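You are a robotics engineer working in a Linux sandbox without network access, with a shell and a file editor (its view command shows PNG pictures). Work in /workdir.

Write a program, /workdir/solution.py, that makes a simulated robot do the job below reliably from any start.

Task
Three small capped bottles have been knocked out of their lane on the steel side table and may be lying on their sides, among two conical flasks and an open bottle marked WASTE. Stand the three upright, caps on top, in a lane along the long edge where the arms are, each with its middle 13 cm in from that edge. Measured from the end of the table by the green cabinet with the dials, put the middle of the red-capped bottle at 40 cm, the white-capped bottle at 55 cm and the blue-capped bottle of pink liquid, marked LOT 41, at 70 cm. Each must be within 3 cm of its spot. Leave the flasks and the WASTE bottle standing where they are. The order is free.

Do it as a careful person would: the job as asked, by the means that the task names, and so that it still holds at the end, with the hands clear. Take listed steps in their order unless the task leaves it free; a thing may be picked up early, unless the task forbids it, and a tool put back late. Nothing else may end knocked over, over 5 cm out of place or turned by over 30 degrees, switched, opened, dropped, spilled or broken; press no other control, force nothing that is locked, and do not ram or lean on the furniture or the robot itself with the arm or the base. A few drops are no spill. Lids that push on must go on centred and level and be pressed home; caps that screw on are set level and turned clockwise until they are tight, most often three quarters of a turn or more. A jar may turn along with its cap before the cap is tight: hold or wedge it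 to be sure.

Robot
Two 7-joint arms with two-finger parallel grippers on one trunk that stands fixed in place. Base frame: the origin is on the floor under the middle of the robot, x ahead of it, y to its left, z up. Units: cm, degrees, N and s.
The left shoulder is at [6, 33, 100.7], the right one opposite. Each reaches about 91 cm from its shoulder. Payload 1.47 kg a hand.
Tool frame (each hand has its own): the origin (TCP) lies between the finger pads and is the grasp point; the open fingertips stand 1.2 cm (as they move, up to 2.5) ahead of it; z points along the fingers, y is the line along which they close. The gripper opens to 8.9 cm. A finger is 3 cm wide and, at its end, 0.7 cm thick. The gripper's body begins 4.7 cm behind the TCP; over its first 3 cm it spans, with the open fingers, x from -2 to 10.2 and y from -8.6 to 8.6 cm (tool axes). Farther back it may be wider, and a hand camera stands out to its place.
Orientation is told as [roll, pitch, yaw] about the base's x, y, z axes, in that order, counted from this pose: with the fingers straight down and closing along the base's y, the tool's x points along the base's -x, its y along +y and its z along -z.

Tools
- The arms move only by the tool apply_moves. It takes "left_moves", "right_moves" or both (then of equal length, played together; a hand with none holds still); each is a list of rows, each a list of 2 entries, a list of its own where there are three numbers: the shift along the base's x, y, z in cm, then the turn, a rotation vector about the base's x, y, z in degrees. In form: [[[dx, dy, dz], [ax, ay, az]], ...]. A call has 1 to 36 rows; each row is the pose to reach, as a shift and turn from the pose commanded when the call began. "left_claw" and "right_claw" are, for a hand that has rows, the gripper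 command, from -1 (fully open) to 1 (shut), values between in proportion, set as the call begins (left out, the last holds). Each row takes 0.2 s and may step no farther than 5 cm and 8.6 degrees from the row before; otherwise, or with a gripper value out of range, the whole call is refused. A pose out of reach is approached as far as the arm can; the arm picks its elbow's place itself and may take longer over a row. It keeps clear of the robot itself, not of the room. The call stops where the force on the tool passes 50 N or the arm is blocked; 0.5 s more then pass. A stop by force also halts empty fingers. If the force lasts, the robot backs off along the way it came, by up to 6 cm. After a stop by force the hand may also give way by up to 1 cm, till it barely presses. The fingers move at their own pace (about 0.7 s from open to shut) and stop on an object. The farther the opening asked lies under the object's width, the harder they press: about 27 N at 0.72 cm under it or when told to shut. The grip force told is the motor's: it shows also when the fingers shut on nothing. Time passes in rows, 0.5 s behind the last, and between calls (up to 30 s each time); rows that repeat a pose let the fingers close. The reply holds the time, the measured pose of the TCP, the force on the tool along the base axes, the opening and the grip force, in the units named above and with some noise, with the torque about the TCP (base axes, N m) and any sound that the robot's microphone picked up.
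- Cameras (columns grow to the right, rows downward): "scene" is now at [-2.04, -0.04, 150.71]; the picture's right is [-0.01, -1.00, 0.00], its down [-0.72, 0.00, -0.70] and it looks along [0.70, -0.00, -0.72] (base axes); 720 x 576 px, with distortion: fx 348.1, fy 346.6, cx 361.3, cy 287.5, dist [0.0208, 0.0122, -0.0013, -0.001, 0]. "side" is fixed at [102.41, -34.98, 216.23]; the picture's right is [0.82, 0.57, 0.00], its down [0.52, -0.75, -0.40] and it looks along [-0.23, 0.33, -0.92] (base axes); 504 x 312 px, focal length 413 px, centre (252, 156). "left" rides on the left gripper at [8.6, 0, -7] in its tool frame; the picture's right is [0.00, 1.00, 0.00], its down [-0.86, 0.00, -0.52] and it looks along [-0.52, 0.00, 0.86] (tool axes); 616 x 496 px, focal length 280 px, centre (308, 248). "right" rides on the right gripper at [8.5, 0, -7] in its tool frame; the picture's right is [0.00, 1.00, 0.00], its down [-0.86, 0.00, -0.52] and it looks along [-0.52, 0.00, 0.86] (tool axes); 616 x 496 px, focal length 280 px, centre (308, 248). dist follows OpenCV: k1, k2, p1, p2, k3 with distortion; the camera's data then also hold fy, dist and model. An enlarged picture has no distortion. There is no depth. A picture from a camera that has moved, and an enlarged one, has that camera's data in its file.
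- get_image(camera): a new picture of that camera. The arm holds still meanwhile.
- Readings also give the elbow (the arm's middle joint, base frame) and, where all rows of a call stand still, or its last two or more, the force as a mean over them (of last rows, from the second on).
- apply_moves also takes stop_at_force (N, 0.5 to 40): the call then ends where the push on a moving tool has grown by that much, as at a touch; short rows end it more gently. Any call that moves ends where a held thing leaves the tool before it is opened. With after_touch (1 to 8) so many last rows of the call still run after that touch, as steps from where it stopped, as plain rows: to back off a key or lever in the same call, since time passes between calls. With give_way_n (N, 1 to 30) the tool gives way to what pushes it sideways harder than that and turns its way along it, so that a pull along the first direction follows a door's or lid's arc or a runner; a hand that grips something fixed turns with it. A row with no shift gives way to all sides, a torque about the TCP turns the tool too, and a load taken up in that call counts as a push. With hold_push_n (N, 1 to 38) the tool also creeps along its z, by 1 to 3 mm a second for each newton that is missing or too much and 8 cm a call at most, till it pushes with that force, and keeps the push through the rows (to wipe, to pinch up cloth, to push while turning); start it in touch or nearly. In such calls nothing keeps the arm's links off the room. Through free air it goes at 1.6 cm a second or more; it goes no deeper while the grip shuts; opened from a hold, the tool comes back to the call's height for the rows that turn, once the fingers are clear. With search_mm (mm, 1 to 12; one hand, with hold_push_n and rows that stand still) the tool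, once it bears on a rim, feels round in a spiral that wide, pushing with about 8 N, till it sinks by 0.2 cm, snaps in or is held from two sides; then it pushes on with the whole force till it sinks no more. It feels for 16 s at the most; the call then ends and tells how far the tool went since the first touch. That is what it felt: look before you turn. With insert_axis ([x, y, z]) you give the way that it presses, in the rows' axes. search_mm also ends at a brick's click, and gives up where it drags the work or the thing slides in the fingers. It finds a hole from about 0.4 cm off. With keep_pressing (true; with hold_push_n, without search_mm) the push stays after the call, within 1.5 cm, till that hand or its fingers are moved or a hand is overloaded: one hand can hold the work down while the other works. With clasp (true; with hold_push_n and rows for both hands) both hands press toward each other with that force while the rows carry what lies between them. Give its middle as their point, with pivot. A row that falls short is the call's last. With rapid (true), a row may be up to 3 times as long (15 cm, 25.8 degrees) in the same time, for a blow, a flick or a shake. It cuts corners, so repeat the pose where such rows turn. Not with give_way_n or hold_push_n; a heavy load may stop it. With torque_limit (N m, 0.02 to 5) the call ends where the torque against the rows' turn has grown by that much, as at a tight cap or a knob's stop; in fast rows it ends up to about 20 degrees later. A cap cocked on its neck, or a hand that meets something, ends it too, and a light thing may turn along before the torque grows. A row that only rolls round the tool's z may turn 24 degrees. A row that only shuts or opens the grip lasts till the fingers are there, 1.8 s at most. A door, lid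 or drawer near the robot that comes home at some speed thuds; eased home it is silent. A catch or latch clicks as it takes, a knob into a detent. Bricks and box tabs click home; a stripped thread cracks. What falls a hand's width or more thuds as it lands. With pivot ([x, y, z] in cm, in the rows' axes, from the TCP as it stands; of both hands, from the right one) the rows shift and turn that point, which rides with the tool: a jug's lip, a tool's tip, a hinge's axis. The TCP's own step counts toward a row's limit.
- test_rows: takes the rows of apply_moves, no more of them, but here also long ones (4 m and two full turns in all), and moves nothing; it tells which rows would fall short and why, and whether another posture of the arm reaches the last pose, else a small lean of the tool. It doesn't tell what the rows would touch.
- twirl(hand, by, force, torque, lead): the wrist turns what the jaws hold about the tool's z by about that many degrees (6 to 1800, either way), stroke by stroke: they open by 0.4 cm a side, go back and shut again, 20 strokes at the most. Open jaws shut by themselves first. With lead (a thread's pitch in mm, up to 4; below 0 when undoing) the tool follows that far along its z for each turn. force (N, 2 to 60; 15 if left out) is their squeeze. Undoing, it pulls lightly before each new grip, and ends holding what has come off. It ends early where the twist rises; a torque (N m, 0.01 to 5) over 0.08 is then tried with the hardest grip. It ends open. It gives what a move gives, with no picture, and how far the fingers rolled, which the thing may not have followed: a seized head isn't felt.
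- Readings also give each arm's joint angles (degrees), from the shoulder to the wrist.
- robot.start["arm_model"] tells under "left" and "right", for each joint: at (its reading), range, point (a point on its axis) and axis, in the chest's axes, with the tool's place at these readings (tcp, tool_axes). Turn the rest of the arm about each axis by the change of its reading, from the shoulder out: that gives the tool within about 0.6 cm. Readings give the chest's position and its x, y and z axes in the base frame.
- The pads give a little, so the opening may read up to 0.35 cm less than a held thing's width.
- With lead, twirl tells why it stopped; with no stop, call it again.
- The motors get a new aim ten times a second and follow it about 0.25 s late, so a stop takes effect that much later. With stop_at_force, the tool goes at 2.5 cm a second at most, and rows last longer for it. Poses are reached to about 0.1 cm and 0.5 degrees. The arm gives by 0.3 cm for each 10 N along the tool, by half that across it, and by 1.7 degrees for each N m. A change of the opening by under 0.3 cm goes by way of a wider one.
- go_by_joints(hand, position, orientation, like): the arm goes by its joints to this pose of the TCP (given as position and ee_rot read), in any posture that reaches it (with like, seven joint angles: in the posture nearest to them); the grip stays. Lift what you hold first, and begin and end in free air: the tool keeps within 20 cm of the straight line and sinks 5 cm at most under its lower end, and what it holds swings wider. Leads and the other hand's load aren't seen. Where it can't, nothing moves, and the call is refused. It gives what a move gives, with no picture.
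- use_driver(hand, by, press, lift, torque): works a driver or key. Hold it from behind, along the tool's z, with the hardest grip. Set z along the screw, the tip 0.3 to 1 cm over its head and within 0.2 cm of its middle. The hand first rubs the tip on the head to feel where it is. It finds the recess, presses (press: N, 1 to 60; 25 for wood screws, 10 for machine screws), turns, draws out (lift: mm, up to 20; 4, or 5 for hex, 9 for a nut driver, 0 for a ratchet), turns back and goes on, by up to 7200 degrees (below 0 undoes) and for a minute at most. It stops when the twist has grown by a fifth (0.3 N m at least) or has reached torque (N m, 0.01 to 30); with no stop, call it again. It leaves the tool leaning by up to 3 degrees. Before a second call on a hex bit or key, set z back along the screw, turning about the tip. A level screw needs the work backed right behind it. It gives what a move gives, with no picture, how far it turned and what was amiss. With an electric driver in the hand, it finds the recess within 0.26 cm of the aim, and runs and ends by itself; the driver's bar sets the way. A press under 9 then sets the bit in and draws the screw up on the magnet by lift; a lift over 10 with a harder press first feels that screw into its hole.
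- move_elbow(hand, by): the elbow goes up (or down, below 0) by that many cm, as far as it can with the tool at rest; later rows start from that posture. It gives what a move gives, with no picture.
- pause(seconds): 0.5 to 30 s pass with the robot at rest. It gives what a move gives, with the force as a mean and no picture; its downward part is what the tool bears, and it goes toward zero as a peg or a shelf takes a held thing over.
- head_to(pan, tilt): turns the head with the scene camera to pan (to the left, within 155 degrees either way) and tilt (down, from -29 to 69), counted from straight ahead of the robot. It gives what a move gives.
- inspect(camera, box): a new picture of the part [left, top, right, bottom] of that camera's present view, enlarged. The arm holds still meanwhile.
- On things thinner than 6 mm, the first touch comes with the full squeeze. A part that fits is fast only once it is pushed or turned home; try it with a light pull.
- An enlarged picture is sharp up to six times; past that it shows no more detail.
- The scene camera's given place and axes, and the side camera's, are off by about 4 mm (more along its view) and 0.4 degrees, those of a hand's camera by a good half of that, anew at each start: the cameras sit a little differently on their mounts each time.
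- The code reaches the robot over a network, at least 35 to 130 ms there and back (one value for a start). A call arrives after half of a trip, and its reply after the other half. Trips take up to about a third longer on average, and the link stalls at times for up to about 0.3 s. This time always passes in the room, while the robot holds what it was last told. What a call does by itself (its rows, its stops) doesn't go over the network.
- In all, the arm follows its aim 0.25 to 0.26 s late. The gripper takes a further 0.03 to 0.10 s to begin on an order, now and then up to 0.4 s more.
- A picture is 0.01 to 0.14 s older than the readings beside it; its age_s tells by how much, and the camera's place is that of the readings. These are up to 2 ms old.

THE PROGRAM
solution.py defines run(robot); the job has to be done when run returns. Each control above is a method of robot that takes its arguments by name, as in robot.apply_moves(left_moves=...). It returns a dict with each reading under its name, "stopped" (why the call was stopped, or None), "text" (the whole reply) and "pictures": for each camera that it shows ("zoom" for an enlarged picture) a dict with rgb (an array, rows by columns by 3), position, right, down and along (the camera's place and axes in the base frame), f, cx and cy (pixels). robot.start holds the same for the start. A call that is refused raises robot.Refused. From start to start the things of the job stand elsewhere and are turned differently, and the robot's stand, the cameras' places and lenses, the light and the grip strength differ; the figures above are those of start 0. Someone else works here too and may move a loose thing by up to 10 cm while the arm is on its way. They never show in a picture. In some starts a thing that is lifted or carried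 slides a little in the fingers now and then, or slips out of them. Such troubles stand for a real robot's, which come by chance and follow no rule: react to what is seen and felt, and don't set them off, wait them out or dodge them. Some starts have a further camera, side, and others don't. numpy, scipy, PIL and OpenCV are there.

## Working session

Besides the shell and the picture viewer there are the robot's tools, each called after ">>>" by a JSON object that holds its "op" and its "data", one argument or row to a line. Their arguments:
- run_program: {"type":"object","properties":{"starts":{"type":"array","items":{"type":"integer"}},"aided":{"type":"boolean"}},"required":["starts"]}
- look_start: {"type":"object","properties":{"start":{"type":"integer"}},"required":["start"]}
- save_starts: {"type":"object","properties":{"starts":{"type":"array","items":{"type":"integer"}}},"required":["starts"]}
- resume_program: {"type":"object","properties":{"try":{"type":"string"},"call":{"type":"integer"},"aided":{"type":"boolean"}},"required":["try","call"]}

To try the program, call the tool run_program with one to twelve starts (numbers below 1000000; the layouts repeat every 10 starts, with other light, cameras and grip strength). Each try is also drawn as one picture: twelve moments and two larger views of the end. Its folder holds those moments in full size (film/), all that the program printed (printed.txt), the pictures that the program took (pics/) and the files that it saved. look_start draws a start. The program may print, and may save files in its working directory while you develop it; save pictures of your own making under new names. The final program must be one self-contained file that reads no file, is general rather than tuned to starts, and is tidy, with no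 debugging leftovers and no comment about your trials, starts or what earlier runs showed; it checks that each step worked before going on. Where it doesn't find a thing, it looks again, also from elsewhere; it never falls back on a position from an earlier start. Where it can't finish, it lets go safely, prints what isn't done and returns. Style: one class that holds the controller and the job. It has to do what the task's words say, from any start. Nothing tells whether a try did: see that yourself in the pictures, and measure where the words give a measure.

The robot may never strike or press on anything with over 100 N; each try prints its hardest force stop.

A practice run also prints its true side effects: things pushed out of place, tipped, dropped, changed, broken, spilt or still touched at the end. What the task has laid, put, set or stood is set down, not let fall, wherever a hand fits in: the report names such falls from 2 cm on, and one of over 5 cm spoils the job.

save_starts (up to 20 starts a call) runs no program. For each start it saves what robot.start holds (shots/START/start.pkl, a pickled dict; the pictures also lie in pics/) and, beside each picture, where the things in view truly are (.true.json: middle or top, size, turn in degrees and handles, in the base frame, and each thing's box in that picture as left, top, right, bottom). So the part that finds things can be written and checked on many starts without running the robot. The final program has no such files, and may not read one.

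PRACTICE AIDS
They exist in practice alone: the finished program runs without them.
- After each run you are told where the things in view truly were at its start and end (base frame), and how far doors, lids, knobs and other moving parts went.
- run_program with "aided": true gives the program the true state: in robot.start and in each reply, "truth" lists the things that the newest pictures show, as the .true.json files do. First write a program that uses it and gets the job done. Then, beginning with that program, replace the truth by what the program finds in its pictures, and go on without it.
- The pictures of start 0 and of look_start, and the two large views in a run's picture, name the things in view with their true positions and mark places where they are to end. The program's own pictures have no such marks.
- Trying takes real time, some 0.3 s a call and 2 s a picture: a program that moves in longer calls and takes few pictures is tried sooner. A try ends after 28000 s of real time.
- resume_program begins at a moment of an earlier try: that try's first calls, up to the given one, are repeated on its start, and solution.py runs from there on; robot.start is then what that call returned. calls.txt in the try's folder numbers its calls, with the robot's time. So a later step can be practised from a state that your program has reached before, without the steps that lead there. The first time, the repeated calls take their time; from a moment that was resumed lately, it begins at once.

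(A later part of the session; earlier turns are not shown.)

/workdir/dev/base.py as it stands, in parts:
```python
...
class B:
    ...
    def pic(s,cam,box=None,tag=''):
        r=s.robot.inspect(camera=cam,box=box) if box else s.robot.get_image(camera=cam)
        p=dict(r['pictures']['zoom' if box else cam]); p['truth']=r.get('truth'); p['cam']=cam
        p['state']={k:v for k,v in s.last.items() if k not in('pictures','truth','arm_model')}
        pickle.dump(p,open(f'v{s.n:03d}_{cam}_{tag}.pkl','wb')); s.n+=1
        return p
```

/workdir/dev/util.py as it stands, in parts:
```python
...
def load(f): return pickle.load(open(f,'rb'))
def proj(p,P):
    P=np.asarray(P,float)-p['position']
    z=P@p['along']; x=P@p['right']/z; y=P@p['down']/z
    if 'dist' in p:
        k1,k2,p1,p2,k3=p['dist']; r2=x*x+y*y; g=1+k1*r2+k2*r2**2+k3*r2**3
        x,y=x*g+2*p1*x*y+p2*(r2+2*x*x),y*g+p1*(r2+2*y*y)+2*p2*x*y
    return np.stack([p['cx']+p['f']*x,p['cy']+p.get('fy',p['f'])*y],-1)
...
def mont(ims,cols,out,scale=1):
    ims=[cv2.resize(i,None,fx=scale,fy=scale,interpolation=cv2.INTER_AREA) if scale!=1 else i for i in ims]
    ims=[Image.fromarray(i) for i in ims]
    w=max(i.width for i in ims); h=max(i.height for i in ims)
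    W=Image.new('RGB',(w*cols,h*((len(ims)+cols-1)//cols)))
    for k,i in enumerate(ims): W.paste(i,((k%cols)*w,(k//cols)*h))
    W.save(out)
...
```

```bash
cd /workdir; cat > dev/v1.py <<'EOF'
import itertools
from collections import namedtuple
import cv2, numpy as np
from scipy.spatial.transform import Rotation
UP=np.array([0.,0,1])
TABLE_LENGTH,TABLE_WIDTH=112.,76.
View=namedtuple('View','eye lens sharp soft rgb')
def prepare_view(pic):
    rgb=pic['rgb']
    K=np.array([[pic['f'],0,pic['cx']-.5],[0,pic.get('fy',pic['f']),pic['cy']-.5],[0,0,1]])
    if 'dist' in pic: rgb=cv2.undistort(rgb,K,np.asarray(pic['dist'],float))
    im=cv2.GaussianBlur(rgb.astype(np.float32),(0,0),0.8)
    gx=cv2.Sobel(im,-1,1,0)/8; gy=cv2.Sobel(im,-1,0,1)/8
    e=(gx*gx+gy*gy).mean(2)
    F=np.dstack([(gy*gy-gx*gx).mean(2),-2*(gx*gy).mean(2)])
    loc=cv2.GaussianBlur(np.sqrt(e),(0,0),4)
    F/=(e+1.5**2+(1.2*loc)**2)[...,None]
    lens=K@np.array([pic['right'],pic['down'],pic['along']])
    return View(np.asarray(pic['position'],np.float32),lens.astype(np.float32),cv2.GaussianBlur(F,(0,0),1.),cv2.GaussianBlur(F,(0,0),pic['f']/80),rgb)
def project(v,P):
    q=(P.astype(np.float32)-v.eye)@v.lens.T
    return q[...,:2]/np.maximum(q[...,2:],.1)
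def sample(im,px): return cv2.remap(im,px,None,cv2.INTER_LINEAR)
def outline(par):
    x,y,z,yaw=par.T; a=np.radians(yaw)
    inw=np.stack([np.cos(a),np.sin(a),0*a],1)[:,None]; al=np.cross(UP,inw)
    c=np.array([[0,0],[0,TABLE_LENGTH],[TABLE_WIDTH,TABLE_LENGTH],[TABLE_WIDTH,0],[0,0]])
    pts=np.vstack([np.linspace(c[i],c[i+1],n,endpoint=False) for i,n in enumerate((24,12,16,20))]+[c[:1]])
    return (par[:,None,:3]+pts[:,:1]*inw+pts[:,1:]*al).astype(np.float32)
def tscore(views,par,soft):
    out=[]
    for ch in np.array_split(par,len(par)//4000+1):
        P=outline(ch); s=0
        for v in views:
            q=project(v,P); t=(q[:,1:]-q[:,:-1]).view(np.complex64)[...,0]; m=(q[:,1:]+q[:,:-1])/2
            F=sample(v.soft if soft else v.sharp,m).view(np.complex64)[...,0]
            s=s+(F*np.conj(t*t)).real.__truediv__(abs(t)**2+1e-6).mean(1)
        out.append(s/len(views))
    return np.concatenate(out)
def climb(fn,par,steps,rounds=6):
    mv=np.array(list(itertools.product((0,-1,1),repeat=len(steps))))*steps
    for k in range(rounds):
        tr=par[:,None]+mv*0.65**k
        sc=fn(tr.reshape(-1,par.shape[1])).reshape(len(par),-1)
        par=tr[np.arange(len(par)),sc.argmax(1)]
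    return par,sc.max(1)
def grid(*ax): return np.stack(np.meshgrid(*ax,indexing='ij'),-1).reshape(-1,len(ax)).astype(float)
def find_table(views):
    g=grid(np.arange(30,76,2),np.arange(-86,-25,2),np.arange(76,96,2),np.arange(-15,16,2))
    s=tscore(views,g,True); top=g[np.argsort(-s)[:80]]
    par,sc=climb(lambda p:tscore(views,p,False),top,[1,1,1,1])
    o=np.argsort(-sc); return par[o],sc[o]
EOF
cat > dev/t_table.py <<'EOF'
import sys,os,json,time; sys.path.insert(0,'dev')
from v1 import *
from util import load
E=[]
for s in sorted(map(int,os.listdir('shots'))):
    d=load(f'shots/{s}/start.pkl')
    top=[x for x in json.load(open(f'shots/{s}/pics/000_scene.true.json'))['things'] if 'top' in x][0]['top']
    t0=time.time()
    views=[prepare_view(d['pictures'][c]) for c in('scene','left','right')]
    par,sc=find_table(views); e=par-[top[0]-38,top[1]-56,85,0]
    far=np.abs(e).max(1)>2
    E.append(e[0])
    if np.abs(e[0]).max()>0.7 or s<6: print(s,e[0].round(2),round(sc[0],3),'next',e[far][:1].round(1),sc[far][:1].round(3),round(time.time()-t0,1))
E=np.array(E); print(np.median(E,0),E.std(0),np.abs(E).max(0))
EOF
python3 dev/t_table.py
```

```text
0 [ 0.53 -1.   -1.64  0.  ] 0.323 next [[ 0.7 -0.5 -2.1  0. ]] [0.315] 1.3
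1 [ 0.47 -0.9  -1.85 -0.1 ] 0.247 next [[  5.1  10.6 -10.6   0.1]] [0.243] 1.3
2 [ 0.54 -1.15 -1.64  0.08] 0.28 next [[ 0.4 -4.9 -1.6 -0. ]] [0.249] 1.3
3 [ 0.58 -1.24 -1.3   0.  ] 0.319 next [[ 0.9 -0.3 -2.1  0. ]] [0.289] 1.2
4 [ 4.83  9.61 -9.09  0.27] 0.257 next [[ 4.8  9.6 -9.1  0.3]] [0.257] 1.2
5 [ 1.    0.06 -2.06  0.  ] 0.34 next [[ 1.   0.1 -2.1  0. ]] [0.34] 1.2
6 [ 0.59 -0.93 -2.01  0.  ] 0.316 next [[ 0.6 -0.9 -2.   0. ]] [0.316] 1.3
7 [ 1.17 -2.36 -2.47  0.05] 0.323 next [[ 1.2 -2.4 -2.5  0. ]] [0.323] 1.2
8 [ 0.36 -0.85 -1.74 -0.12] 0.316 next [[ 0.6 -1.4 -2.   0. ]] [0.306] 1.4
9 [ 0.32 -1.65 -0.96  0.08] 0.246 next [[ 5.4  9.4 -7.7  0. ]] [0.233] 1.3
10 [ 0.54 -1.42 -2.28 -0.21] 0.273 next [[ 0.5 -1.4 -2.3 -0.2]] [0.273] 1.3
11 [ 0.34 -1.42 -1.16  0.18] 0.293 next [[ 1.1  0.9 -3.   0.1]] [0.287] 1.3
12 [-1.95 -5.39  4.68  0.23] 0.226 next [[-2.  -5.4  4.7  0.2]] [0.226] 1.2
13 [-0.77 -3.34  0.95 -0.19] 0.234 next [[-0.8 -3.3  1.  -0.2]] [0.234] 1.3
14 [ 0.75 -1.03 -1.67 -0.04] 0.337 next [[ 1.1 -0.6 -2.4 -0.1]] [0.28] 1.2
15 [ 0.85 -0.89 -1.35  0.03] 0.304 next [[ 1.4  0.2 -2.3  0.1]] [0.276] 1.3
16 [ 1.06 -0.77 -1.56  0.17] 0.318 next [[ 0.2 -2.4  0.1  0.2]] [0.288] 1.2
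17 [-0.95 -3.46  1.42 -0.23] 0.258 next [[-1.  -3.5  1.4 -0.2]] [0.258] 1.2
18 [ 0.54 -0.17 -2.3  -0.12] 0.283 next [[ 0.5 -0.2 -2.3 -0.1]] [0.283] 1.2
19 [ 0.34 -1.12 -1.23 -0.24] 0.352 next [[ 0.9 -0.2 -2.1 -0.2]] [0.331] 1.2
20 [ 0.67 -0.64 -2.17  0.  ] 0.344 next [[ 0.7 -0.6 -2.2  0. ]] [0.344] 1.2
21 [ 0.47 -0.65 -1.17  0.08] 0.3 next [[-0.8 -3.6  1.3  0. ]] [0.255] 1.3
22 [ 0.47 -1.36 -0.89  0.  ] 0.302 next [[ 1.   0.2 -2.  -0.1]] [0.29] 1.3
23 [ 1.29 -1.14 -1.79  0.29] 0.269 next [[ 1.7 -0.5 -2.8  0.2]] [0.249] 1.2
24 [ 0.69 -1.65 -1.52 -0.15] 0.213 next [[-2.2 -3.5  1.3 -0.1]] [0.209] 1.2
25 [ 0.73 -0.77 -1.66 -0.16] 0.291 next [[ 1.   0.4 -2.2 -0.3]] [0.284] 1.2
26 [ 1.23 -0.45 -2.78  0.18] 0.307 next [[ 1.2 -0.5 -2.8  0.2]] [0.307] 1.3
27 [ 1.05 -0.68 -1.97  0.23] 0.299 next [[ 1.1 -0.5 -2.2  0.2]] [0.298] 1.3
28 [ 0.97 -1.21 -1.64  0.12] 0.254 next [[ 1.7 -0.3 -2.5  0.3]] [0.231] 1.2
29 [ 0.45 -0.54 -1.46 -0.24] 0.324 next [[ 1.4  0.4 -2.4 -0.1]] [0.298] 1.3
30 [ 0.62 -1.05 -1.2   0.15] 0.292 next [[ 1.5 -0.2 -2.4  0.2]] [0.27] 1.3
31 [ 0.65  0.23 -1.46  0.08] 0.299 next [[ 1.2  1.9 -2.5  0.1]] [0.272] 1.3
32 [ 0.93 -1.19 -2.   -0.07] 0.331 next [[ 0.9  3.  -2.  -0.1]] [0.299] 1.3
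33 [ 0.47 -1.01 -1.74 -0.1 ] 0.32 next [[ 0.4 -2.  -1.3 -0. ]] [0.287] 1.3
34 [ 0.75 -0.8  -1.66  0.35] 0.275 next [[ 0.9 -0.4 -2.1  0.3]] [0.259] 1.2
35 [ 0.85 -0.75 -1.37  0.13] 0.354 next [[ 1.3  0.4 -2.1  0. ]] [0.324] 1.3
36 [ 1.07 -1.19 -1.89  0.18] 0.284 next [[ 1.7 -1.4 -2.1  0.5]] [0.273] 1.3
37 [ 0.68 -0.64 -1.35 -0.24] 0.29 next [[ 1.5  1.  -2.1 -0.1]] [0.266] 1.3
38 [ 0.55 -1.38 -1.83 -0.21] 0.345 next [[ 0.8 -0.8 -2.4 -0.3]] [0.33] 1.3
39 [ 0.58 -1.2  -1.3   0.  ] 0.263 next [[ 0.7 -6.2 -2.1 -0.4]] [0.254] 1.3
1040 [ 0.83  0.17 -2.07  0.12] 0.29 next [[ 0.8  0.2 -2.1  0.1]] [0.29] 1.2
2041 [ 1.17 -2.02 -2.06  0.17] 0.375 next [[ 1.2 -2.  -2.1  0.2]] [0.375] 1.2
3042 [ 0.65 -1.   -0.86  0.21] 0.346 next [[ 0.8  4.9 -1.2  0.1]] [0.271] 1.2
4043 [ 0.75 -1.35 -1.47  0.1 ] 0.307 next [[ 1.3 -0.9 -2.4  0.2]] [0.289] 1.3
5044 [ 0.93 -2.29 -2.12 -0.07] 0.296 next [[ 0.9 -2.3 -2.1 -0.1]] [0.296] 1.3
6045 [ 0.77 -1.74 -1.46  0.07] 0.271 next [[ 3.1  5.6 -5.8  0. ]] [0.243] 1.3
7046 [ 1.15 -1.18 -1.73  0.33] 0.275 next [[ 1.7 -0.7 -2.2  0.5]] [0.258] 1.3
8047 [ 1.99  1.98 -4.39 -0.29] 0.239 next [[ 2.   2.  -4.4 -0.3]] [0.239] 1.2
9048 [ 0.1  -1.14 -0.93 -0.04] 0.328 next [[ 0.7  0.7 -2.1 -0.1]] [0.302] 1.2
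10049 [ 0.58 -0.77 -1.58  0.  ] 0.272 next [[ 1.9  1.3 -3.7  0. ]] [0.267] 1.3
100050 [ 0.71  0.07 -1.71  0.  ] 0.262 next [[-0.3 -2.9  0.3  0. ]] [0.251] 1.2
200051 [ 0.75 -0.54 -2.07  0.  ] 0.3 next [[ 0.7 -0.5 -2.1  0. ]] [0.3] 1.3
300052 [ 0.65 -1.   -1.69 -0.04] 0.303 next [[ 0.7 -3.  -1.9  0. ]] [0.248] 1.3
400053 [ 0.56 -0.41 -1.56 -0.26] 0.318 next [[ 1.2  0.4 -2.4 -0.1]] [0.292] 1.3
500054 [ 0.9  -0.04 -2.38  0.12] 0.255 next [[ 0.9 -0.  -2.4  0.1]] [0.255] 1.3
600055 [ 0.82 -0.69 -1.56 -0.06] 0.319 next [[ 1.2 -1.2 -2.2 -0.1]] [0.305] 1.3
700056 [ 0.76 -1.76 -2.03 -0.1 ] 0.322 next [[ 0.8 -1.8 -2.  -0.1]] [0.322] 1.2
800057 [ 0.98 -1.24 -1.64  0.38] 0.313 next [[-2.6  3.4  4.4  0.4]] [0.293] 1.2
900058 [ 0.5  -1.18 -1.64 -0.14] 0.286 next [[ 0.9 -0.6 -2.2 -0.1]] [0.274] 1.2
999959 [ 0.69 -0.58 -1.11  0.  ] 0.306 next [[ 1.7 -2.8 -2.6  0.1]] [0.288] 1.3
[ 0.68708016 -1.00644891 -1.64309781  0.        ] [0.75466594 1.67511945 1.46273913 0.16273757] [4.82850625 9.61390406 9.09241031 0.375375  ]
```

```bash
cd /workdir; python3 - <<'EOF'
import sys,os,json; sys.path.insert(0,'dev')
from util import *
xs=np.arange(48,-48,-0.2); ys=np.arange(66,-66,-0.2)
X,Y=np.meshgrid(xs,ys,indexing='ij')
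acc={c:[0,0] for c in('scene','left','right','side')}
for s in sorted(map(int,os.listdir('shots'))):
    d=load(f'shots/{s}/start.pkl')
    top=[x for x in json.load(open(f'shots/{s}/pics/000_scene.true.json'))['things'] if 'top' in x][0]['top']
    for c in acc:
        p=d['pictures'][c]; q=(proj(p,np.dstack([X,Y,0*X])+top)-.5).astype(np.float32)
        im=cv2.remap(p['rgb'],q,None,cv2.INTER_LINEAR).astype(float); w=(im.max(2)>30)[...,None]
        acc[c][0]+=im*w; acc[c][1]+=w*1.
ims=[]
for c,(a,w) in acc.items():
    im=a/np.maximum(w,1); ims.append(im.astype(np.uint8))
    from scipy.signal import find_peaks
    for nm,pr,ax in(('x',np.abs(np.gradient(im[:,250:410].mean(1),axis=0)).mean(1),xs),('y',np.abs(np.gradient(im[300:420].mean(0),axis=0)).mean(1),ys)):
        k=find_peaks(pr,height=.8)[0]; print(c,nm,[(round(float(ax[i]),1),round(float(pr[i]),1)) for i in k if abs(ax[i])>(33 if nm=='x' else 50)])
mont(ims,2,'/tmp/a.png')
EOF
```

```text
scene x [(36.0, 0.9), (34.6, 1.4), (-36.6, 1.5), (-38.2, 24.9), (-41.0, 1.2), (-42.2, 0.8), (-43.0, 1.0), (-44.6, 1.6), (-46.2, 1.2), (-47.2, 1.0)]
scene y [(62.4, 1.2), (62.0, 1.0), (61.0, 1.2), (60.4, 1.5), (59.4, 2.6), (57.2, 1.9), (56.6, 2.7), (55.4, 1.1), (54.0, 20.7), (53.4, 14.7), (-53.8, 1.2), (-54.4, 1.3), (-57.2, 1.0), (-57.8, 1.0), (-59.8, 2.1), (-61.4, 1.3), (-62.0, 1.2), (-63.2, 1.7)]
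left x [(34.8, 0.9), (34.0, 1.7), (-37.4, 1.3), (-38.2, 36.5), (-40.2, 0.8), (-47.2, 1.1)]
left y [(64.6, 1.3), (60.8, 1.8), (59.4, 3.0), (58.4, 2.9), (56.8, 1.6), (55.4, 2.3), (55.0, 2.0), (53.8, 28.3), (-55.2, 1.9), (-56.4, 1.6), (-58.0, 3.2), (-60.2, 2.0), (-61.8, 2.2), (-62.8, 1.1), (-64.8, 1.2), (-65.4, 1.5)]
right x [(34.8, 5.1), (-38.0, 40.7), (-39.8, 5.2), (-40.6, 0.9), (-41.2, 1.3), (-42.0, 1.3), (-43.0, 1.1), (-43.6, 1.1), (-44.4, 0.9)]
right y [(65.4, 1.5), (63.6, 1.9), (62.6, 2.2), (61.8, 2.0), (60.4, 2.3), (59.4, 2.9), (58.6, 2.5), (57.4, 3.2), (53.8, 11.0), (53.2, 12.2), (-54.0, 1.0), (-54.6, 1.0), (-56.0, 1.7), (-56.8, 1.3), (-57.2, 1.2), (-59.6, 2.8), (-60.0, 3.7), (-61.4, 2.0), (-63.2, 2.0)]
side x [(41.6, 0.9), (35.2, 10.5), (-37.8, 7.2), (-46.2, 1.0), (-47.0, 0.9)]
side y [(55.0, 1.5), (54.0, 15.1), (-55.4, 2.7), (-56.2, 3.5), (-56.8, 1.5), (-59.0, 1.8), (-63.2, 1.0)]
```

View /tmp/a.png

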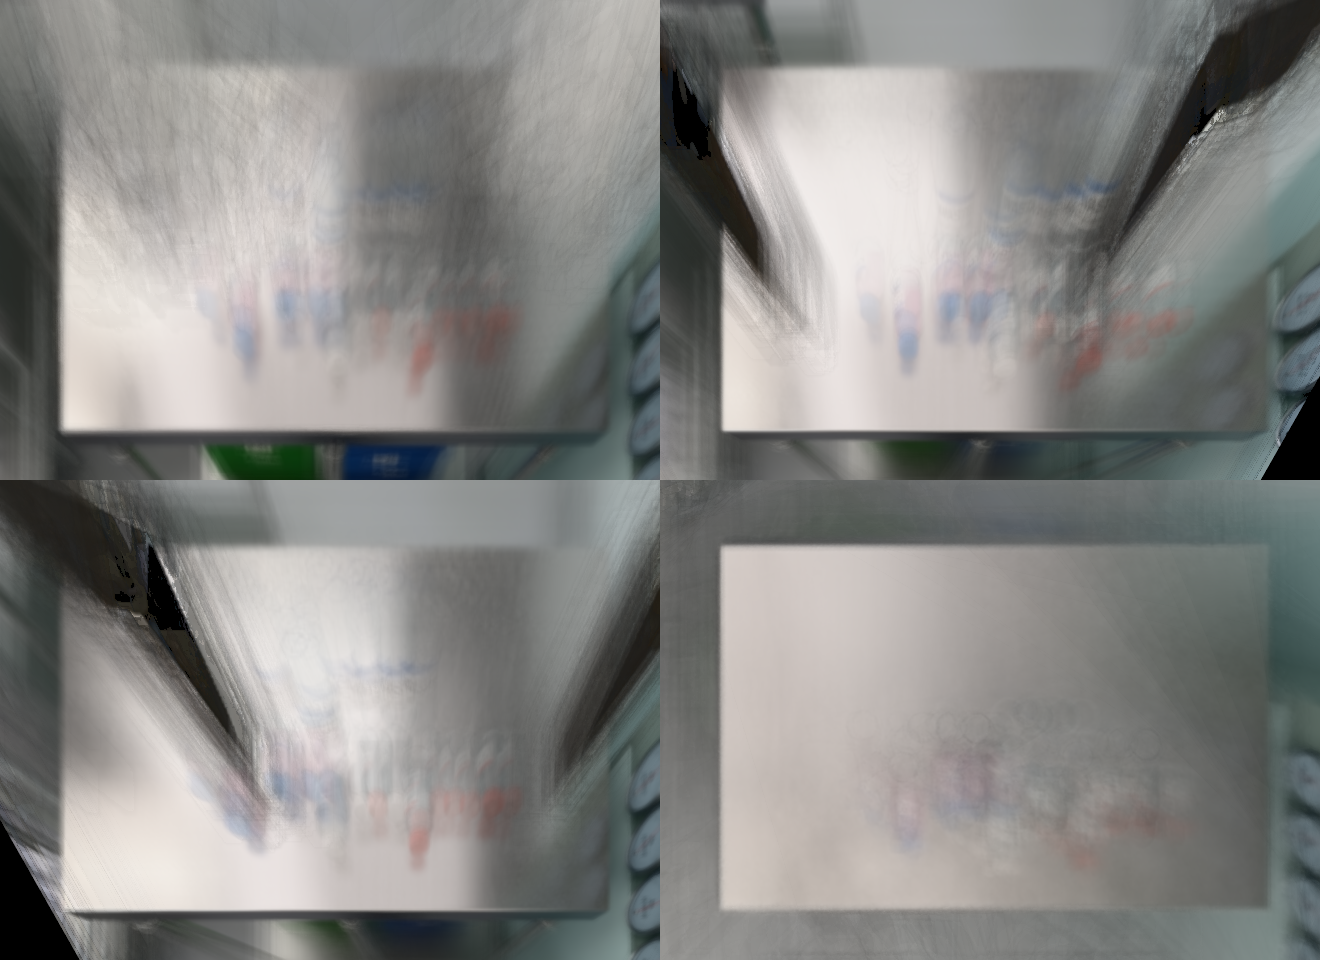

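```bash
cd /workdir; sed -i 's/TABLE_LENGTH,TABLE_WIDTH=112.,76./TABLE_LENGTH,TABLE_WIDTH=110.,73./' dev/v1.py; python3 dev/t_table.py
```

```text
0 [ 0.    0.21 -0.44  0.  ] 0.312 next [[ 0.4 -5.  -1.5 -0.1]] [0.266] 1.3
1 [ 1.05 -0.17 -0.75  0.59] 0.274 next [[  5.4  13.5 -11.2   0. ]] [0.271] 1.2
2 [-0.47 -0.56  0.08 -0.19] 0.305 next [[-0.5 -3.4  0.  -0.2]] [0.275] 1.2
3 [ 0.15 -0.29 -0.26  0.  ] 0.361 next [[ 0.1 -4.3 -0.1  0. ]] [0.287] 1.1
4 [ 0.36  0.29 -0.17  0.19] 0.29 next [[ 4.5 11.3 -8.7  0.1]] [0.254] 1.1
5 [ 0.42  1.01 -1.07  0.  ] 0.325 next [[ 1.4  2.6 -2.6  0.1]] [0.267] 1.2
10 [-0.1  -0.83 -0.44 -0.1 ] 0.321 next [[-1.2 -2.6  1.9  0. ]] [0.277] 1.3
23 [ 0.59 -0.04 -0.77  0.17] 0.272 next [[ 0.3 -4.  -0.3  0.2]] [0.217] 1.3
24 [-1.33 -0.02 -0.04  0.1 ] 0.232 next [[-2.1 -1.1  1.1 -0.1]] [0.217] 1.2
4043 [-0.18 -0.85  0.18  0.  ] 0.374 next [[-0.1 -5.5 -0.2 -0.1]] [0.261] 1.2
6045 [-2.94 -1.95  1.66 -0.21] 0.263 next [[-2.9 -2.   1.7 -0.2]] [0.263] 1.2
[ 0.         -0.00918125 -0.23574688  0.        ] [0.50355097 0.43197322 0.36226825 0.1798519 ] [2.93752281 1.952875   1.66289781 0.58752281]
```

```bash
cd /workdir; cat > dev/p1_head.py <<'EOF'
"""Stand three capped bottles upright in a lane on the steel side table.

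The table and the things on it are found by matching their outlines in the head and hand cameras.
Each bottle is gripped at a lean, turned upright just above the table and set down by touch.
Units are cm, degrees and N. Poses are 4 x 4 matrices in the base frame, paths are arrays of them.
"""

import itertools
from collections import namedtuple

import cv2
import numpy as np
from scipy.spatial.transform import Rotation

# The job: distance of each spot from the cabinet end, and of the lane from the near edge.
SPOTS = {"red": 40.0, "white": 55.0, "blue": 70.0}
LANE_INSET = 13.0
SPOT_TOLERANCE = 2.2

# Sizes of the table top, and profiles (height, radius) of the things on it.
TABLE_LENGTH, TABLE_WIDTH, TABLE_THICKNESS = 110.0, 73.0, 4.0
SMALL_BOTTLE = [(0, 2.6), (0.4, 2.8), (7.9, 2.8), (9.3, 1.7), (9.7, 1.95), (11.6, 1.95)]
PROFILES = {
    "red": np.array(SMALL_BOTTLE),
    "blue": np.array(SMALL_BOTTLE),
    "white": np.array([(0, 2.9), (0.4, 3.1), (9.2, 3.1), (10.8, 1.7), (11.25, 1.95), (13.15, 1.95)]),
    "waste": np.array([(0, 3.4), (0.4, 3.6), (12.3, 3.6), (14.2, 1.8), (16.3, 1.6)]),
    "flask": np.array([(0, 3.4), (0.8, 4.2), (11.0, 1.6), (14.5, 1.7)]),
}

# The arms.
SIDES = {"left": 1, "right": -1}
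UPPER_ARM, FOREARM, HAND_LENGTH, WRIST_OFFSET = 29.8, 35.1, 24.7, 7.6
UPPER_ARM_CRANK, FOREARM_CRANK = 10.2, 12.75
FULL_OPENING = 8.9
TOOL_AT_ZERO = np.diag([-1.0, 1.0, -1.0])
# Balls (x, y, z, radius in tool axes) that cover a hand, its fingers aside.
HAND_BALLS = np.array(
    [(0, y, -6.0, 1.5) for y in (-7.2, 7.2)]
    + [(0, y, -7.0, 2.8) for y in (-3, 0, 3)]
    + [(0, y, -11.0, 3.5) for y in (-2, 2)]
    + [(0, 0, -15, 4.5), (0, 0, -20, 4.8), (0, 0, -27, 6.0)]
    + [(8.8, 0, -7.8, 2.1), (5.5, 0, -10.3, 1.3), (-4.0, 0, -10, 2.5)]
)

# Grips: lean of the hand toward the cap, side of the hand camera (1: by the cap), cost.
GRIPS = [(25, 1, 0), (15, 1, 1), (35, 1, 1), (45, 1, 2), (45, -1, 3),
         (0, 1, 2), (0, -1, 2), (25, -1, 2), (-25, 1, 2), (-25, -1, 2)]
CARRY_HEIGHT = 1.2      # of the bottle's lowest point over the table
APPROACH = 10.0         # straight way in and out along the fingers
SAFE_HEIGHT = 25.0      # of the TCP over the table, clear of everything on it
WANTED_ROOM = 3.0       # clearance beyond which a way is no better

UP = np.array([0.0, 0.0, 1.0])

Thing = namedtuple("Thing", "name foot axis")       # foot: middle of its bottom; axis: toward its top
View = namedtuple("View", "eye lens sharp soft colours")
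Grasp = namedtuple("Grasp", "hand lean camera roll opening")
Plan = namedtuple("Plan", "cost grasp target route")


# ---------------------------------------------------------------- geometry

def unit(v):
    return v / np.maximum(np.linalg.norm(v, axis=-1, keepdims=True), 1e-9)


def dot(a, b):
    return np.sum(a * b, axis=-1)


def heading(degrees):
    """Level unit vector(s) of the given azimuth."""
    angle = np.radians(degrees)
    return np.stack([np.cos(angle), np.sin(angle), np.zeros_like(angle)], axis=-1)


def angle_about(axis, a, b):
    """Signed angle from a to b round the axis."""
    return np.degrees(np.arctan2(dot(np.cross(a, b), axis), dot(a, b) - dot(a, axis) * dot(b, axis)))


def turn(vector):
    return Rotation.from_rotvec(vector, degrees=True).as_matrix()


def turn_vector(matrix):
    return Rotation.from_matrix(matrix).as_rotvec(degrees=True)


def swing(a, b):
    """Rotation vector of the shortest turn from direction a to direction b."""
    return unit(np.cross(a, b)) * np.degrees(np.arccos(np.clip(a @ b, -1, 1)))


def make_pose(rotation, position):
    shape = np.broadcast_shapes(np.shape(rotation)[:-2], np.shape(position)[:-1])
    pose = np.tile(np.eye(4), shape + (1, 1))
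    pose[..., :3, :3], pose[..., :3, 3] = rotation, position
    return pose


def frame(origin, z, toward_x):
    x = unit(toward_x - z * (toward_x @ z))
    return make_pose(np.column_stack([x, np.cross(z, x), z]), origin)


def shifted(pose, shift):
    return make_pose(pose[..., :3, :3], pose[..., :3, 3] + shift)


def transform(pose, points):
    return points @ np.swapaxes(pose[..., :3, :3], -1, -2) + pose[..., None, :3, 3]


def resample(poses, step, turn_step=7.5):
    """The way through the poses, without the first, in rows no longer than the given steps."""
    rows = []
    for a, b in zip(poses[:-1], poses[1:]):
        shift, vector = b[:3, 3] - a[:3, 3], turn_vector(b[:3, :3] @ a[:3, :3].T)
        count = int(max(np.linalg.norm(shift) / step, np.linalg.norm(vector) / turn_step)) + 1
        share = np.arange(1, count + 1)[:, None] / count
        rows.append(make_pose(turn(share * vector) @ a[:3, :3], a[:3, 3] + share * shift))
    return np.concatenate(rows)


def grid(*axes):
    return np.stack(np.meshgrid(*axes, indexing="ij"), axis=-1).reshape(-1, len(axes)).astype(float)


def height_of(name):
    return PROFILES[name][-1, 0]


def radius_of(name):
    return PROFILES[name][:, 1].max()


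def middle_of(thing):
    return thing.foot + thing.axis * height_of(thing.name) / 2


def is_upright(thing):
    return thing.axis[2] > 0.9


def distance_to(thing, points):
    """Distance of points from a thing's surface, below zero inside it."""
    profile = PROFILES[thing.name]
    offset = points - thing.foot
    along = offset @ thing.axis
    across = np.sqrt(np.maximum(dot(offset, offset) - along ** 2, 0))
    levels = np.linspace(0, profile[-1, 0], 18)
    beyond = across[..., None] - np.interp(levels, *profile.T)
    outside = np.hypot(np.maximum(beyond, 0), along[..., None] - levels).min(axis=-1)
    inside = np.maximum(across - np.interp(along, *profile.T), np.maximum(-along, along - levels[-1]))
    return np.where(inside < 0, inside, outside)
EOF
cat > dev/p3_plan.py <<'EOF'
# ---------------------------------------------------------------- ways of the hand

def arm_posture(shoulder, poses):
    """Joint angles, wrist point and forearm direction along a path, with the elbow up."""
    side = np.sign(shoulder[1])
    fingers = poses[:, :3, 2]
    wrist = behind = poses[:, :3, 3] - HAND_LENGTH * fingers
    for _ in range(6):
        reach = wrist - shoulder
        span = np.clip(np.linalg.norm(reach, axis=1), 10, UPPER_ARM + FOREARM - 0.01)
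        outward, rise = unit(reach * (1, 1, 0)), np.arcsin(unit(reach)[:, 2])
        at_shoulder = np.arccos((span ** 2 + UPPER_ARM ** 2 - FOREARM ** 2) / (2 * span * UPPER_ARM))
        at_wrist = np.arccos((span ** 2 + FOREARM ** 2 - UPPER_ARM ** 2) / (2 * span * FOREARM))
        slope = (rise - at_wrist - np.radians(FOREARM_CRANK))[:, None]
        forearm = outward * np.cos(slope) + UP * np.sin(slope)
        bend = unit(forearm - fingers * dot(forearm, fingers)[:, None])
        wrist = behind - WRIST_OFFSET * bend
    joints = np.column_stack([
        -side * np.degrees(np.arctan2(outward[:, 1], outward[:, 0])),
        90 - np.degrees(rise + at_shoulder) - UPPER_ARM_CRANK,
        np.zeros(len(poses)),
        np.degrees(at_shoulder + at_wrist) + UPPER_ARM_CRANK + FOREARM_CRANK,
        -side * angle_about(forearm, -UP, fingers),
        np.degrees(np.arccos(np.clip(dot(forearm, fingers), -1, 1))),
        -side * angle_about(fingers, bend, poses[:, :3, 0]),
    ])
    return np.unwrap(joints, period=360, axis=0), wrist, forearm


def penalty(value, free, limit, weight):
    """Zero up to `free`, growing to `weight` at `limit`, infinite beyond it."""
    share = (value - free) / (limit - free)
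    return np.inf if share > 1 else weight * max(share, 0) ** 2


def fingertip_lead(opening):
    """How far the fingertips stand ahead of the TCP."""
    return np.interp(opening, [3.5, 5.6, 7.5, FULL_OPENING], [2.5, 2.25, 1.8, 1.2])


def finger_balls(opening):
    lead, half = fingertip_lead(opening), opening / 2
    one = [(x, half + 0.35, lead - 0.4, 0.45) for x in (-1.1, 0, 1.1)]
    one += [(x, half + 0.75, lead - back, 0.85) for x in (-0.8, 0.8) for back in (1.6, 3.2)]
    one += [(0, half + 1.3, lead - 4.6, 1.3)]
    return np.vstack([one, np.array(one) * (1, -1, 1, 1)])


def bottle_balls(name):
    """Balls (in the bottle's frame) that cover a bottle."""
    radius, profile = radius_of(name), PROFILES[name]
    rim = np.column_stack([heading(np.arange(0, 360, 45.0)) * (radius - 0.6) + 0.6 * UP, np.full(8, 0.6)])
    core = [(0, 0, level, radius) for level in np.linspace(radius, profile[2, 0] - 0.5, 3)]
    return np.vstack([rim, core, [(0, 0, profile[-1, 0] - 1.2, 2.2)]])


def bottle_frame(bottle, roll):
    """Frame at the bottle's foot with z along it and x toward the side the hand comes from."""
    side = heading(0.0) if is_upright(bottle) else UP
    return frame(bottle.foot, bottle.axis, turn(bottle.axis * roll) @ side)


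def grasp_pose(bottle, grasp):
    """The tool's pose on a bottle: as deep as the fingertips' clearance of the table allows."""
    toward_hand = bottle_frame(bottle, grasp.roll)[:3, 0]
    lean, radius = np.radians(grasp.lean), radius_of(bottle.name)
    fingers = -np.sin(lean) * bottle.axis - np.cos(lean) * toward_hand
    below_top = 5.0 if grasp.lean > 40 else height_of(bottle.name) / 2 + 0.2
    point = bottle.foot + bottle.axis * (height_of(bottle.name) - below_top)
    pose = frame(point, fingers, grasp.camera * bottle.axis)
    if is_upright(bottle):
        return shifted(pose, -0.5 * fingers)
    tip_drop = np.abs(pose[2, :3]) @ (1.4, radius + 0.7, fingertip_lead(2 * radius))
    return shifted(pose, -fingers * max(0.3, (tip_drop + 0.55 - radius) / -fingers[2]))


def carry_path(held, name, target, route, top):
    """Poses of the bottle's frame from `held` to just over the target, low over the table.

    A route is (yaw, first, second, lift): the bottle's middle goes to `first`, turns on the way
    to `second` and goes on to the target, with its lowest point `lift` over the table top.
    """
    yaw, first, second, lift = route
    half = height_of(name) / 2
    tilt = swing(held[:3, 2], turn(-yaw * UP) @ target.axis)
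    corners = np.array([held[:3, 3] + half * held[:3, 2], first, second, middle_of(target)]) * (1, 1, 0)
    counts = np.linalg.norm(np.diff(corners, axis=0), axis=1) / 1.8
    counts[1] = max(counts[1], np.hypot(yaw, np.linalg.norm(tilt)) / 7.4)
    marks = np.concatenate([[0], np.cumsum(counts + 1e-3)])
    steps = np.linspace(min(0.6, marks[-1]), marks[-1], int(marks[-1]) + 2)
    share = np.interp(steps, marks, [0, 0, 1, 1])[:, None]
    rotations = turn(share * yaw * UP) @ turn(share * tilt) @ held[:3, :3]
    middles = np.column_stack([np.interp(steps, marks, column) for column in corners.T])
    rise = np.clip(np.abs(rotations[:, 2, 2]), 0, 1)
    middles[:, 2] = top + lift + half * rise + radius_of(name) * np.sqrt(1 - rise ** 2)
    path = make_pose(rotations, middles - half * rotations[:, :, 2])
    return np.concatenate([path[:-1], shifted(path[-1], -np.arange(0, lift - CARRY_HEIGHT + 0.1, 1.5)[:, None] * UP)])
EOF
cat > dev/p4_planm.py <<'EOF'
    # ------------------------------------------------------------ planning

    def way_in(self, pose):
        """From the safe height down to a pose, the last stretch along the fingers."""
        near = shifted(pose, -APPROACH * pose[:3, 2])
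        return np.array([shifted(near, UP * max(self.top + SAFE_HEIGHT - near[2, 3], 0)), near, pose])

    def way_cost(self, hand, path, opening, others, load=None):
        """Cost of a path of the tool for cramped room and awkward joints; infinite if it can't be gone."""
        shoulder = self.shoulders[hand]
        joints, wrist, forearm = arm_posture(shoulder, path)
        cost = (penalty(np.linalg.norm(wrist - shoulder, axis=1).max(), 61, 64.3, 4)
                + penalty(joints[:, 3].max(), 145, 165, 4)
                + penalty(np.abs(joints[:, 4]).max(), 135, 170, 6)
                + penalty(joints[:, 5].min(), 28, 8, 8)
                + penalty(joints[:, 5].max(), 120, 150, 4)
                + penalty(np.abs(joints[:, 6]).max(), 150, 173, 8))
        if np.isinf(cost):
            return cost
        balls = np.vstack([HAND_BALLS, finger_balls(opening)])
        arm = wrist[:, None] - np.arange(0, 33, 8)[:, None] * forearm[:, None]
        points = np.concatenate([arm, transform(path, balls[:, :3])], axis=1)
        radii = np.concatenate([np.full(arm.shape[1], 6.5), balls[:, 3]])

        bulky = arm.shape[1] + len(HAND_BALLS)
        inset, from_end, above = np.moveaxis(transform(np.linalg.inv(self.table), points[:, :bulky]), -1, 0)
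        to_table = np.hypot(np.minimum(inset, 0), np.maximum(above, 0))
        cost += penalty((np.minimum(to_table, from_end + 5) - radii[:bulky]).min(), 2.5, 0.6, 4)

        room = np.full(len(path), WANTED_ROOM)
        for thing in others:
            room = np.minimum(room, (distance_to(thing, points) - radii).min(axis=1))
            if load is not None:
                gaps = (distance_to(thing, transform(path, load[:, :3])) - load[:, 3]).min(axis=1)
                leaving = np.logical_and.accumulate(gaps >= np.maximum.accumulate(gaps) - 0.15)
                room = np.minimum(room, np.where(leaving, WANTED_ROOM, gaps))
        return cost + (np.inf if room.min() < self.least_room else 2 * (WANTED_ROOM - room.min()) ** 2)

    def entry_cost(self, grasp, pose, others):
        return self.way_cost(grasp.hand, resample(self.way_in(pose)[[0, 0, 1, 2]], 1.5), grasp.opening, others)

    def grasps_of(self, bottle):
        """The possible grasps of a bottle with their costs, cheapest first."""
        others = self.things_but(bottle.name)
        rolls = np.arange(0, 360, 15) if is_upright(bottle) else (0, -5, 5, -10, 10)
        openings = (FULL_OPENING, 2 * radius_of(bottle.name) + 1.2)
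        found = []
        for hand, (lean, camera, cost), roll, opening in itertools.product(SIDES, GRIPS, rolls, openings):
            if is_upright(bottle) and lean <= 0:
                continue
            grasp = Grasp(hand, lean, camera, roll, opening)
            cost += 2 * (opening < FULL_OPENING) + (0 if is_upright(bottle) else 0.03 * roll ** 2)
            cost += 4 * self.failures.count((bottle.name, hand, lean, camera))
            found.append((cost + self.entry_cost(grasp, grasp_pose(bottle, grasp), others), grasp))
        return sorted(pair for pair in found if np.isfinite(pair[0]))

    def routes(self, bottle, target, yaw):
        """Routes from a bottle's place to the target with their costs, cheapest first."""
        start, end = middle_of(bottle) * (1, 1, 0), middle_of(target) * (1, 1, 0)
        inward, along = self.table[:3, 0], self.table[:3, 1]
        level = start - inward * max((start - end) @ inward, 0)
        firsts = [start, start - 3 * inward, start - 6 * inward, level, level - 5 * inward, end,
                  level - 6 * along, level + 6 * along, start - 6 * bottle.axis * (1, 1, 0)]
        pairs = [(a, b) for a in firsts for b in (a, end, end - 6 * inward)]
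        pairs = np.unique(np.round(pairs, 2), axis=0)
        found = []
        for (first, second), extra in itertools.product(pairs, (0, 7.5, 16.5)):
            legs = np.linalg.norm(np.diff([start, first, second, end], axis=0), axis=1)
            inset = min((point - self.table[:3, 3]) @ inward for point in (first, second))
            cost = legs @ (0.08, 0.05, 0.08) + penalty(inset, LANE_INSET, 5.5, 4) + 3 * extra
            found.append((cost, (yaw, first, second, CARRY_HEIGHT + extra)))
        return sorted(found, key=lambda pair: pair[0])

    def tool_path(self, bottle, grasp, target, route):
        """The tool's path with the bottle in it, from the lift to just over the target."""
        held = bottle_frame(bottle, grasp.roll)
        return carry_path(held, bottle.name, target, route, self.top) @ np.linalg.inv(held) @ grasp_pose(bottle, grasp)

    def plan_move(self, bottle, target, grasps):
        """The cheapest way to bring a bottle to the target in one grasp, or None."""
        others = self.things_but(bottle.name)
        balls = bottle_balls(bottle.name)
        if is_upright(target):
            yaws = np.arange(-195, 196, 15.0)
        else:
            yaws = angle_about(UP, bottle.axis, target.axis) % 360 - np.array([0, 360])
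        endings = []
        for grasp_cost, grasp in grasps[:16]:
            held = bottle_frame(bottle, grasp.roll)
            hold = np.linalg.inv(held) @ grasp_pose(bottle, grasp)
            for yaw in yaws:
                yawed = turn(yaw * UP) @ held[:3, :3]
                placed = make_pose(turn(swing(yawed[:, 2], target.axis)) @ yawed, target.foot)
                cost = grasp_cost + abs(yaw) / 120 + self.entry_cost(grasp, placed @ hold, others)
                if np.isfinite(cost):
                    endings.append((cost, grasp, yaw, hold))

        best = Plan(np.inf, None, None, None)
        for base, grasp, yaw, hold in sorted(endings, key=lambda ending: ending[0])[:24]:
            load = np.column_stack([transform(np.linalg.inv(hold), balls[:, :3]), balls[:, 3]])
            for route_cost, route in self.routes(bottle, target, yaw):
                if base + route_cost >= best.cost - 0.5:
                    break
                path = self.tool_path(bottle, grasp, target, route)
                cost = base + route_cost + self.way_cost(grasp.hand, path, 2 * radius_of(bottle.name), others, load)
                if cost < best.cost:
                    best = Plan(cost, grasp, target, route)
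        return best if best.grasp else None
EOF
cat > dev/t_plan.py <<'EOF'
import sys,time,json
src=open('dev/p1_head.py').read()+open('dev/p3_plan.py').read()+"class P:\n"+open('dev/p4_planm.py').read()
exec(src)
def world(s):
    t={x['name']:np.array(x.get('centre',x.get('top'))) for x in json.load(open(f'shots/{s}/pics/000_side.true.json'))['things']+json.load(open(f'shots/{s}/pics/000_scene.true.json'))['things']}
    p=P(); top=t['side table top']; p.table=make_pose(np.eye(3),top-[38,56,0]); p.top=85.; p.failures=[]; p.least_room=0.4
    p.shoulders={h:np.array([6,33*g,100.7]) for h,g in SIDES.items()}
    ax=np.array([-1.,0,0]); p.things=[]
    for n,k,L,o,d in(('red','standard bottle',11.3,'flask',9.8),('white','pure water bottle',12.8,'waste',15.6),('blue','sample bottle',11.3,'flask',9.8)):
        c=t[k]; p.things+=[Thing(n,c-ax*L/2,ax),Thing(o,np.array([c[0]+d,c[1]+.6,85]),UP)]
    p.things_but=lambda n:[x for x in p.things if x.name!=n]
    return p
for s in range(10):
    p=world(s)
    names=['red','white','blue']
    goal={n:Thing(n,p.table[:3,3]+[13,SPOTS[n],0],UP) for n in names}
    get=lambda n:[x for x in p.things if x.name==n][0]
    if get('white').foot[1]<goal['white'].foot[1]: names=names[::-1]
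    for n in names:
        t0=time.time(); b=get(n); g=p.grasps_of(b); pl=p.plan_move(b,goal[n],g)
        path=p.tool_path(b,pl.grasp,pl.target,pl.route); J=arm_posture(p.shoulders[pl.grasp.hand],path)[0]
        print(s,n,round(g[0][0],1),round(pl.cost,1),tuple(pl.grasp),middle_of(b)[:2].round(),pl.route[0],pl.route[1][:2].round(),pl.route[2][:2].round(),pl.route[3],len(path),'J2min',J[:,1].min().round(),'J6min',J[:,5].min().round(),'J7',J[:,6].min().round(),round(time.time()-t0,1))
        p.things=p.things_but(n)+[goal[n]]
EOF
python3 dev/t_plan.py
```

```text
0 blue 0.9 2.0 ('left', 25, 1, -5, 8.9) [66. 16.] 90.0 [66. 16.] [60. 14.] 1.2 19 J2min 21.0 J6min 35.0 J7 -144.0 0.7
0 white 0.0 1.1 ('right', 25, 1, 0, 8.9) [63. -2.] -120.0 [63. -2.] [60. -1.] 1.2 22 J2min 17.0 J6min 36.0 J7 -135.0 0.8
0 red 1.1 3.7 ('right', 25, 1, 5, 8.9) [ 63. -18.] -90.0 [ 60. -24.] [ 60. -24.] 1.2 27 J2min 8.0 J6min 22.0 J7 -149.0 0.9
1 red 0.0 1.5 ('right', 25, 1, 0, 8.9) [70. -5.] -75.0 [64. -5.] [ 60. -11.] 1.2 21 J2min 25.0 J6min 31.0 J7 -140.0 0.7
1 white 0.2 1.8 ('left', 25, 1, 0, 8.9) [70. 12.] 75.0 [64. 12.] [60.  4.] 1.2 21 J2min 20.0 J6min 27.0 J7 -147.0 0.7
1 blue 5.5 10.2 ('left', 25, 1, -10, 8.9) [74. 29.] 90.0 [60. 23.] [60. 19.] 1.2 27 J2min 8.0 J6min 27.0 J7 -158.0 0.8
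2 blue 0.9 2.1 ('left', 25, 1, -5, 8.9) [67. 16.] 90.0 [67. 16.] [60. 14.] 1.2 19 J2min 22.0 J6min 35.0 J7 -144.0 0.7
2 white 0.0 1.2 ('right', 25, 1, 0, 8.9) [63. -2.] -120.0 [63. -2.] [60. -1.] 1.2 22 J2min 17.0 J6min 36.0 J7 -135.0 0.8
2 red 1.0 3.1 ('right', 25, 1, 5, 8.9) [ 64. -18.] -90.0 [ 58. -18.] [ 58. -18.] 1.2 24 J2min 6.0 J6min 25.0 J7 -142.0 0.8
3 blue 1.2 2.8 ('left', 25, 1, 0, 8.9) [70. 17.] 75.0 [67. 17.] [60. 14.] 1.2 19 J2min 22.0 J6min 25.0 J7 -153.0 0.7
3 white 0.0 1.3 ('right', 25, 1, 0, 8.9) [67. -1.] -105.0 [64. -1.] [60. -1.] 1.2 22 J2min 21.0 J6min 34.0 J7 -133.0 0.7
3 red 1.1 2.3 ('right', 25, 1, 5, 8.9) [ 67. -18.] -90.0 [ 67. -18.] [ 60. -16.] 1.2 19 J2min 22.0 J6min 34.0 J7 -146.0 0.7
4 blue 0.1 2.2 ('left', 25, 1, 0, 8.9) [74.  2.] 90.0 [68.  2.] [60. 14.] 1.2 22 J2min 27.0 J6min 36.0 J7 -141.0 0.7
4 white 0.5 2.6 ('right', 25, 1, 0, 8.9) [ 70. -14.] -75.0 [ 64. -14.] [60. -1.] 1.2 21 J2min 18.0 J6min 25.0 J7 -149.0 0.7
4 red 6.2 12.1 ('right', 25, 1, 10, 8.9) [ 70. -32.] -135.0 [ 70. -32.] [ 60. -16.] 1.2 23 J2min 9.0 J6min 32.0 J7 -158.0 0.8
5 blue 1.0 4.2 ('left', 35, 1, 0, 8.9) [79.  4.] 120.0 [73.  4.] [65. 19.] 1.2 25 J2min 17.0 J6min 26.0 J7 -135.0 0.7
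5 white 1.1 4.1 ('right', 25, 1, 0, 8.9) [ 75. -14.] -105.0 [65. -8.] [65. -8.] 1.2 33 J2min 24.0 J6min 29.0 J7 -153.0 0.7
5 red 5.5 13.2 ('right', 25, 1, 10, 8.9) [ 75. -30.] -135.0 [ 65. -24.] [ 65. -11.] 1.2 30 J2min 16.0 J6min 27.0 J7 -161.0 1.0
6 blue 0.0 1.8 ('left', 25, 1, 0, 8.9) [74.  4.] 75.0 [60.  9.] [60.  9.] 1.2 25 J2min 16.0 J6min 26.0 J7 -143.0 0.7
6 white 0.2 1.7 ('right', 25, 1, 0, 8.9) [ 70. -12.] -90.0 [ 67. -12.] [60. -6.] 1.2 20 J2min 24.0 J6min 28.0 J7 -147.0 0.7
6 red 6.3 9.3 ('right', 25, 1, 10, 8.9) [ 70. -29.] -90.0 [ 60. -23.] [ 60. -21.] 1.2 25 J2min 8.0 J6min 26.0 J7 -156.0 0.7
7 blue 1.1 4.0 ('left', 35, 1, 0, 8.9) [79.  8.] 120.0 [73.  8.] [65. 19.] 1.2 25 J2min 17.0 J6min 23.0 J7 -137.0 0.8
7 white 0.2 3.0 ('right', 25, 1, 0, 8.9) [75. -9.] -105.0 [65. -9.] [65. -9.] 1.2 33 J2min 24.0 J6min 29.0 J7 -148.0 0.8
7 red 5.5 10.2 ('right', 25, 1, 10, 8.9) [ 75. -27.] -135.0 [ 65. -21.] [ 65. -21.] 1.2 35 J2min 17.0 J6min 30.0 J7 -157.0 1.0
8 blue 0.0 2.0 ('left', 25, 1, 0, 8.9) [74.  7.] 75.0 [68.  7.] [60. 14.] 1.2 21 J2min 29.0 J6min 32.0 J7 -145.0 0.8
8 white 0.0 2.1 ('right', 25, 1, 0, 8.9) [ 70. -10.] -75.0 [ 64. -10.] [60. -1.] 1.2 21 J2min 21.0 J6min 28.0 J7 -144.0 0.8
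8 red 5.7 8.1 ('right', 25, 1, 10, 8.9) [ 70. -27.] -105.0 [ 67. -27.] [ 60. -16.] 1.2 22 J2min 19.0 J6min 27.0 J7 -154.0 0.7
9 blue 1.1 4.2 ('left', 25, 1, 0, 8.9) [79.  8.] 90.0 [65. 14.] [65. 14.] 1.2 27 J2min 20.0 J6min 25.0 J7 -151.0 0.9
9 white 0.1 2.6 ('right', 25, 1, 0, 8.9) [75. -5.] -120.0 [65. -5.] [65. -1.] 1.2 27 J2min 24.0 J6min 31.0 J7 -145.0 0.8
9 red 3.3 5.8 ('right', 25, 1, 5, 8.9) [ 75. -21.] -120.0 [ 65. -16.] [ 65. -16.] 1.2 28 J2min 19.0 J6min 28.0 J7 -156.0 0.8
```

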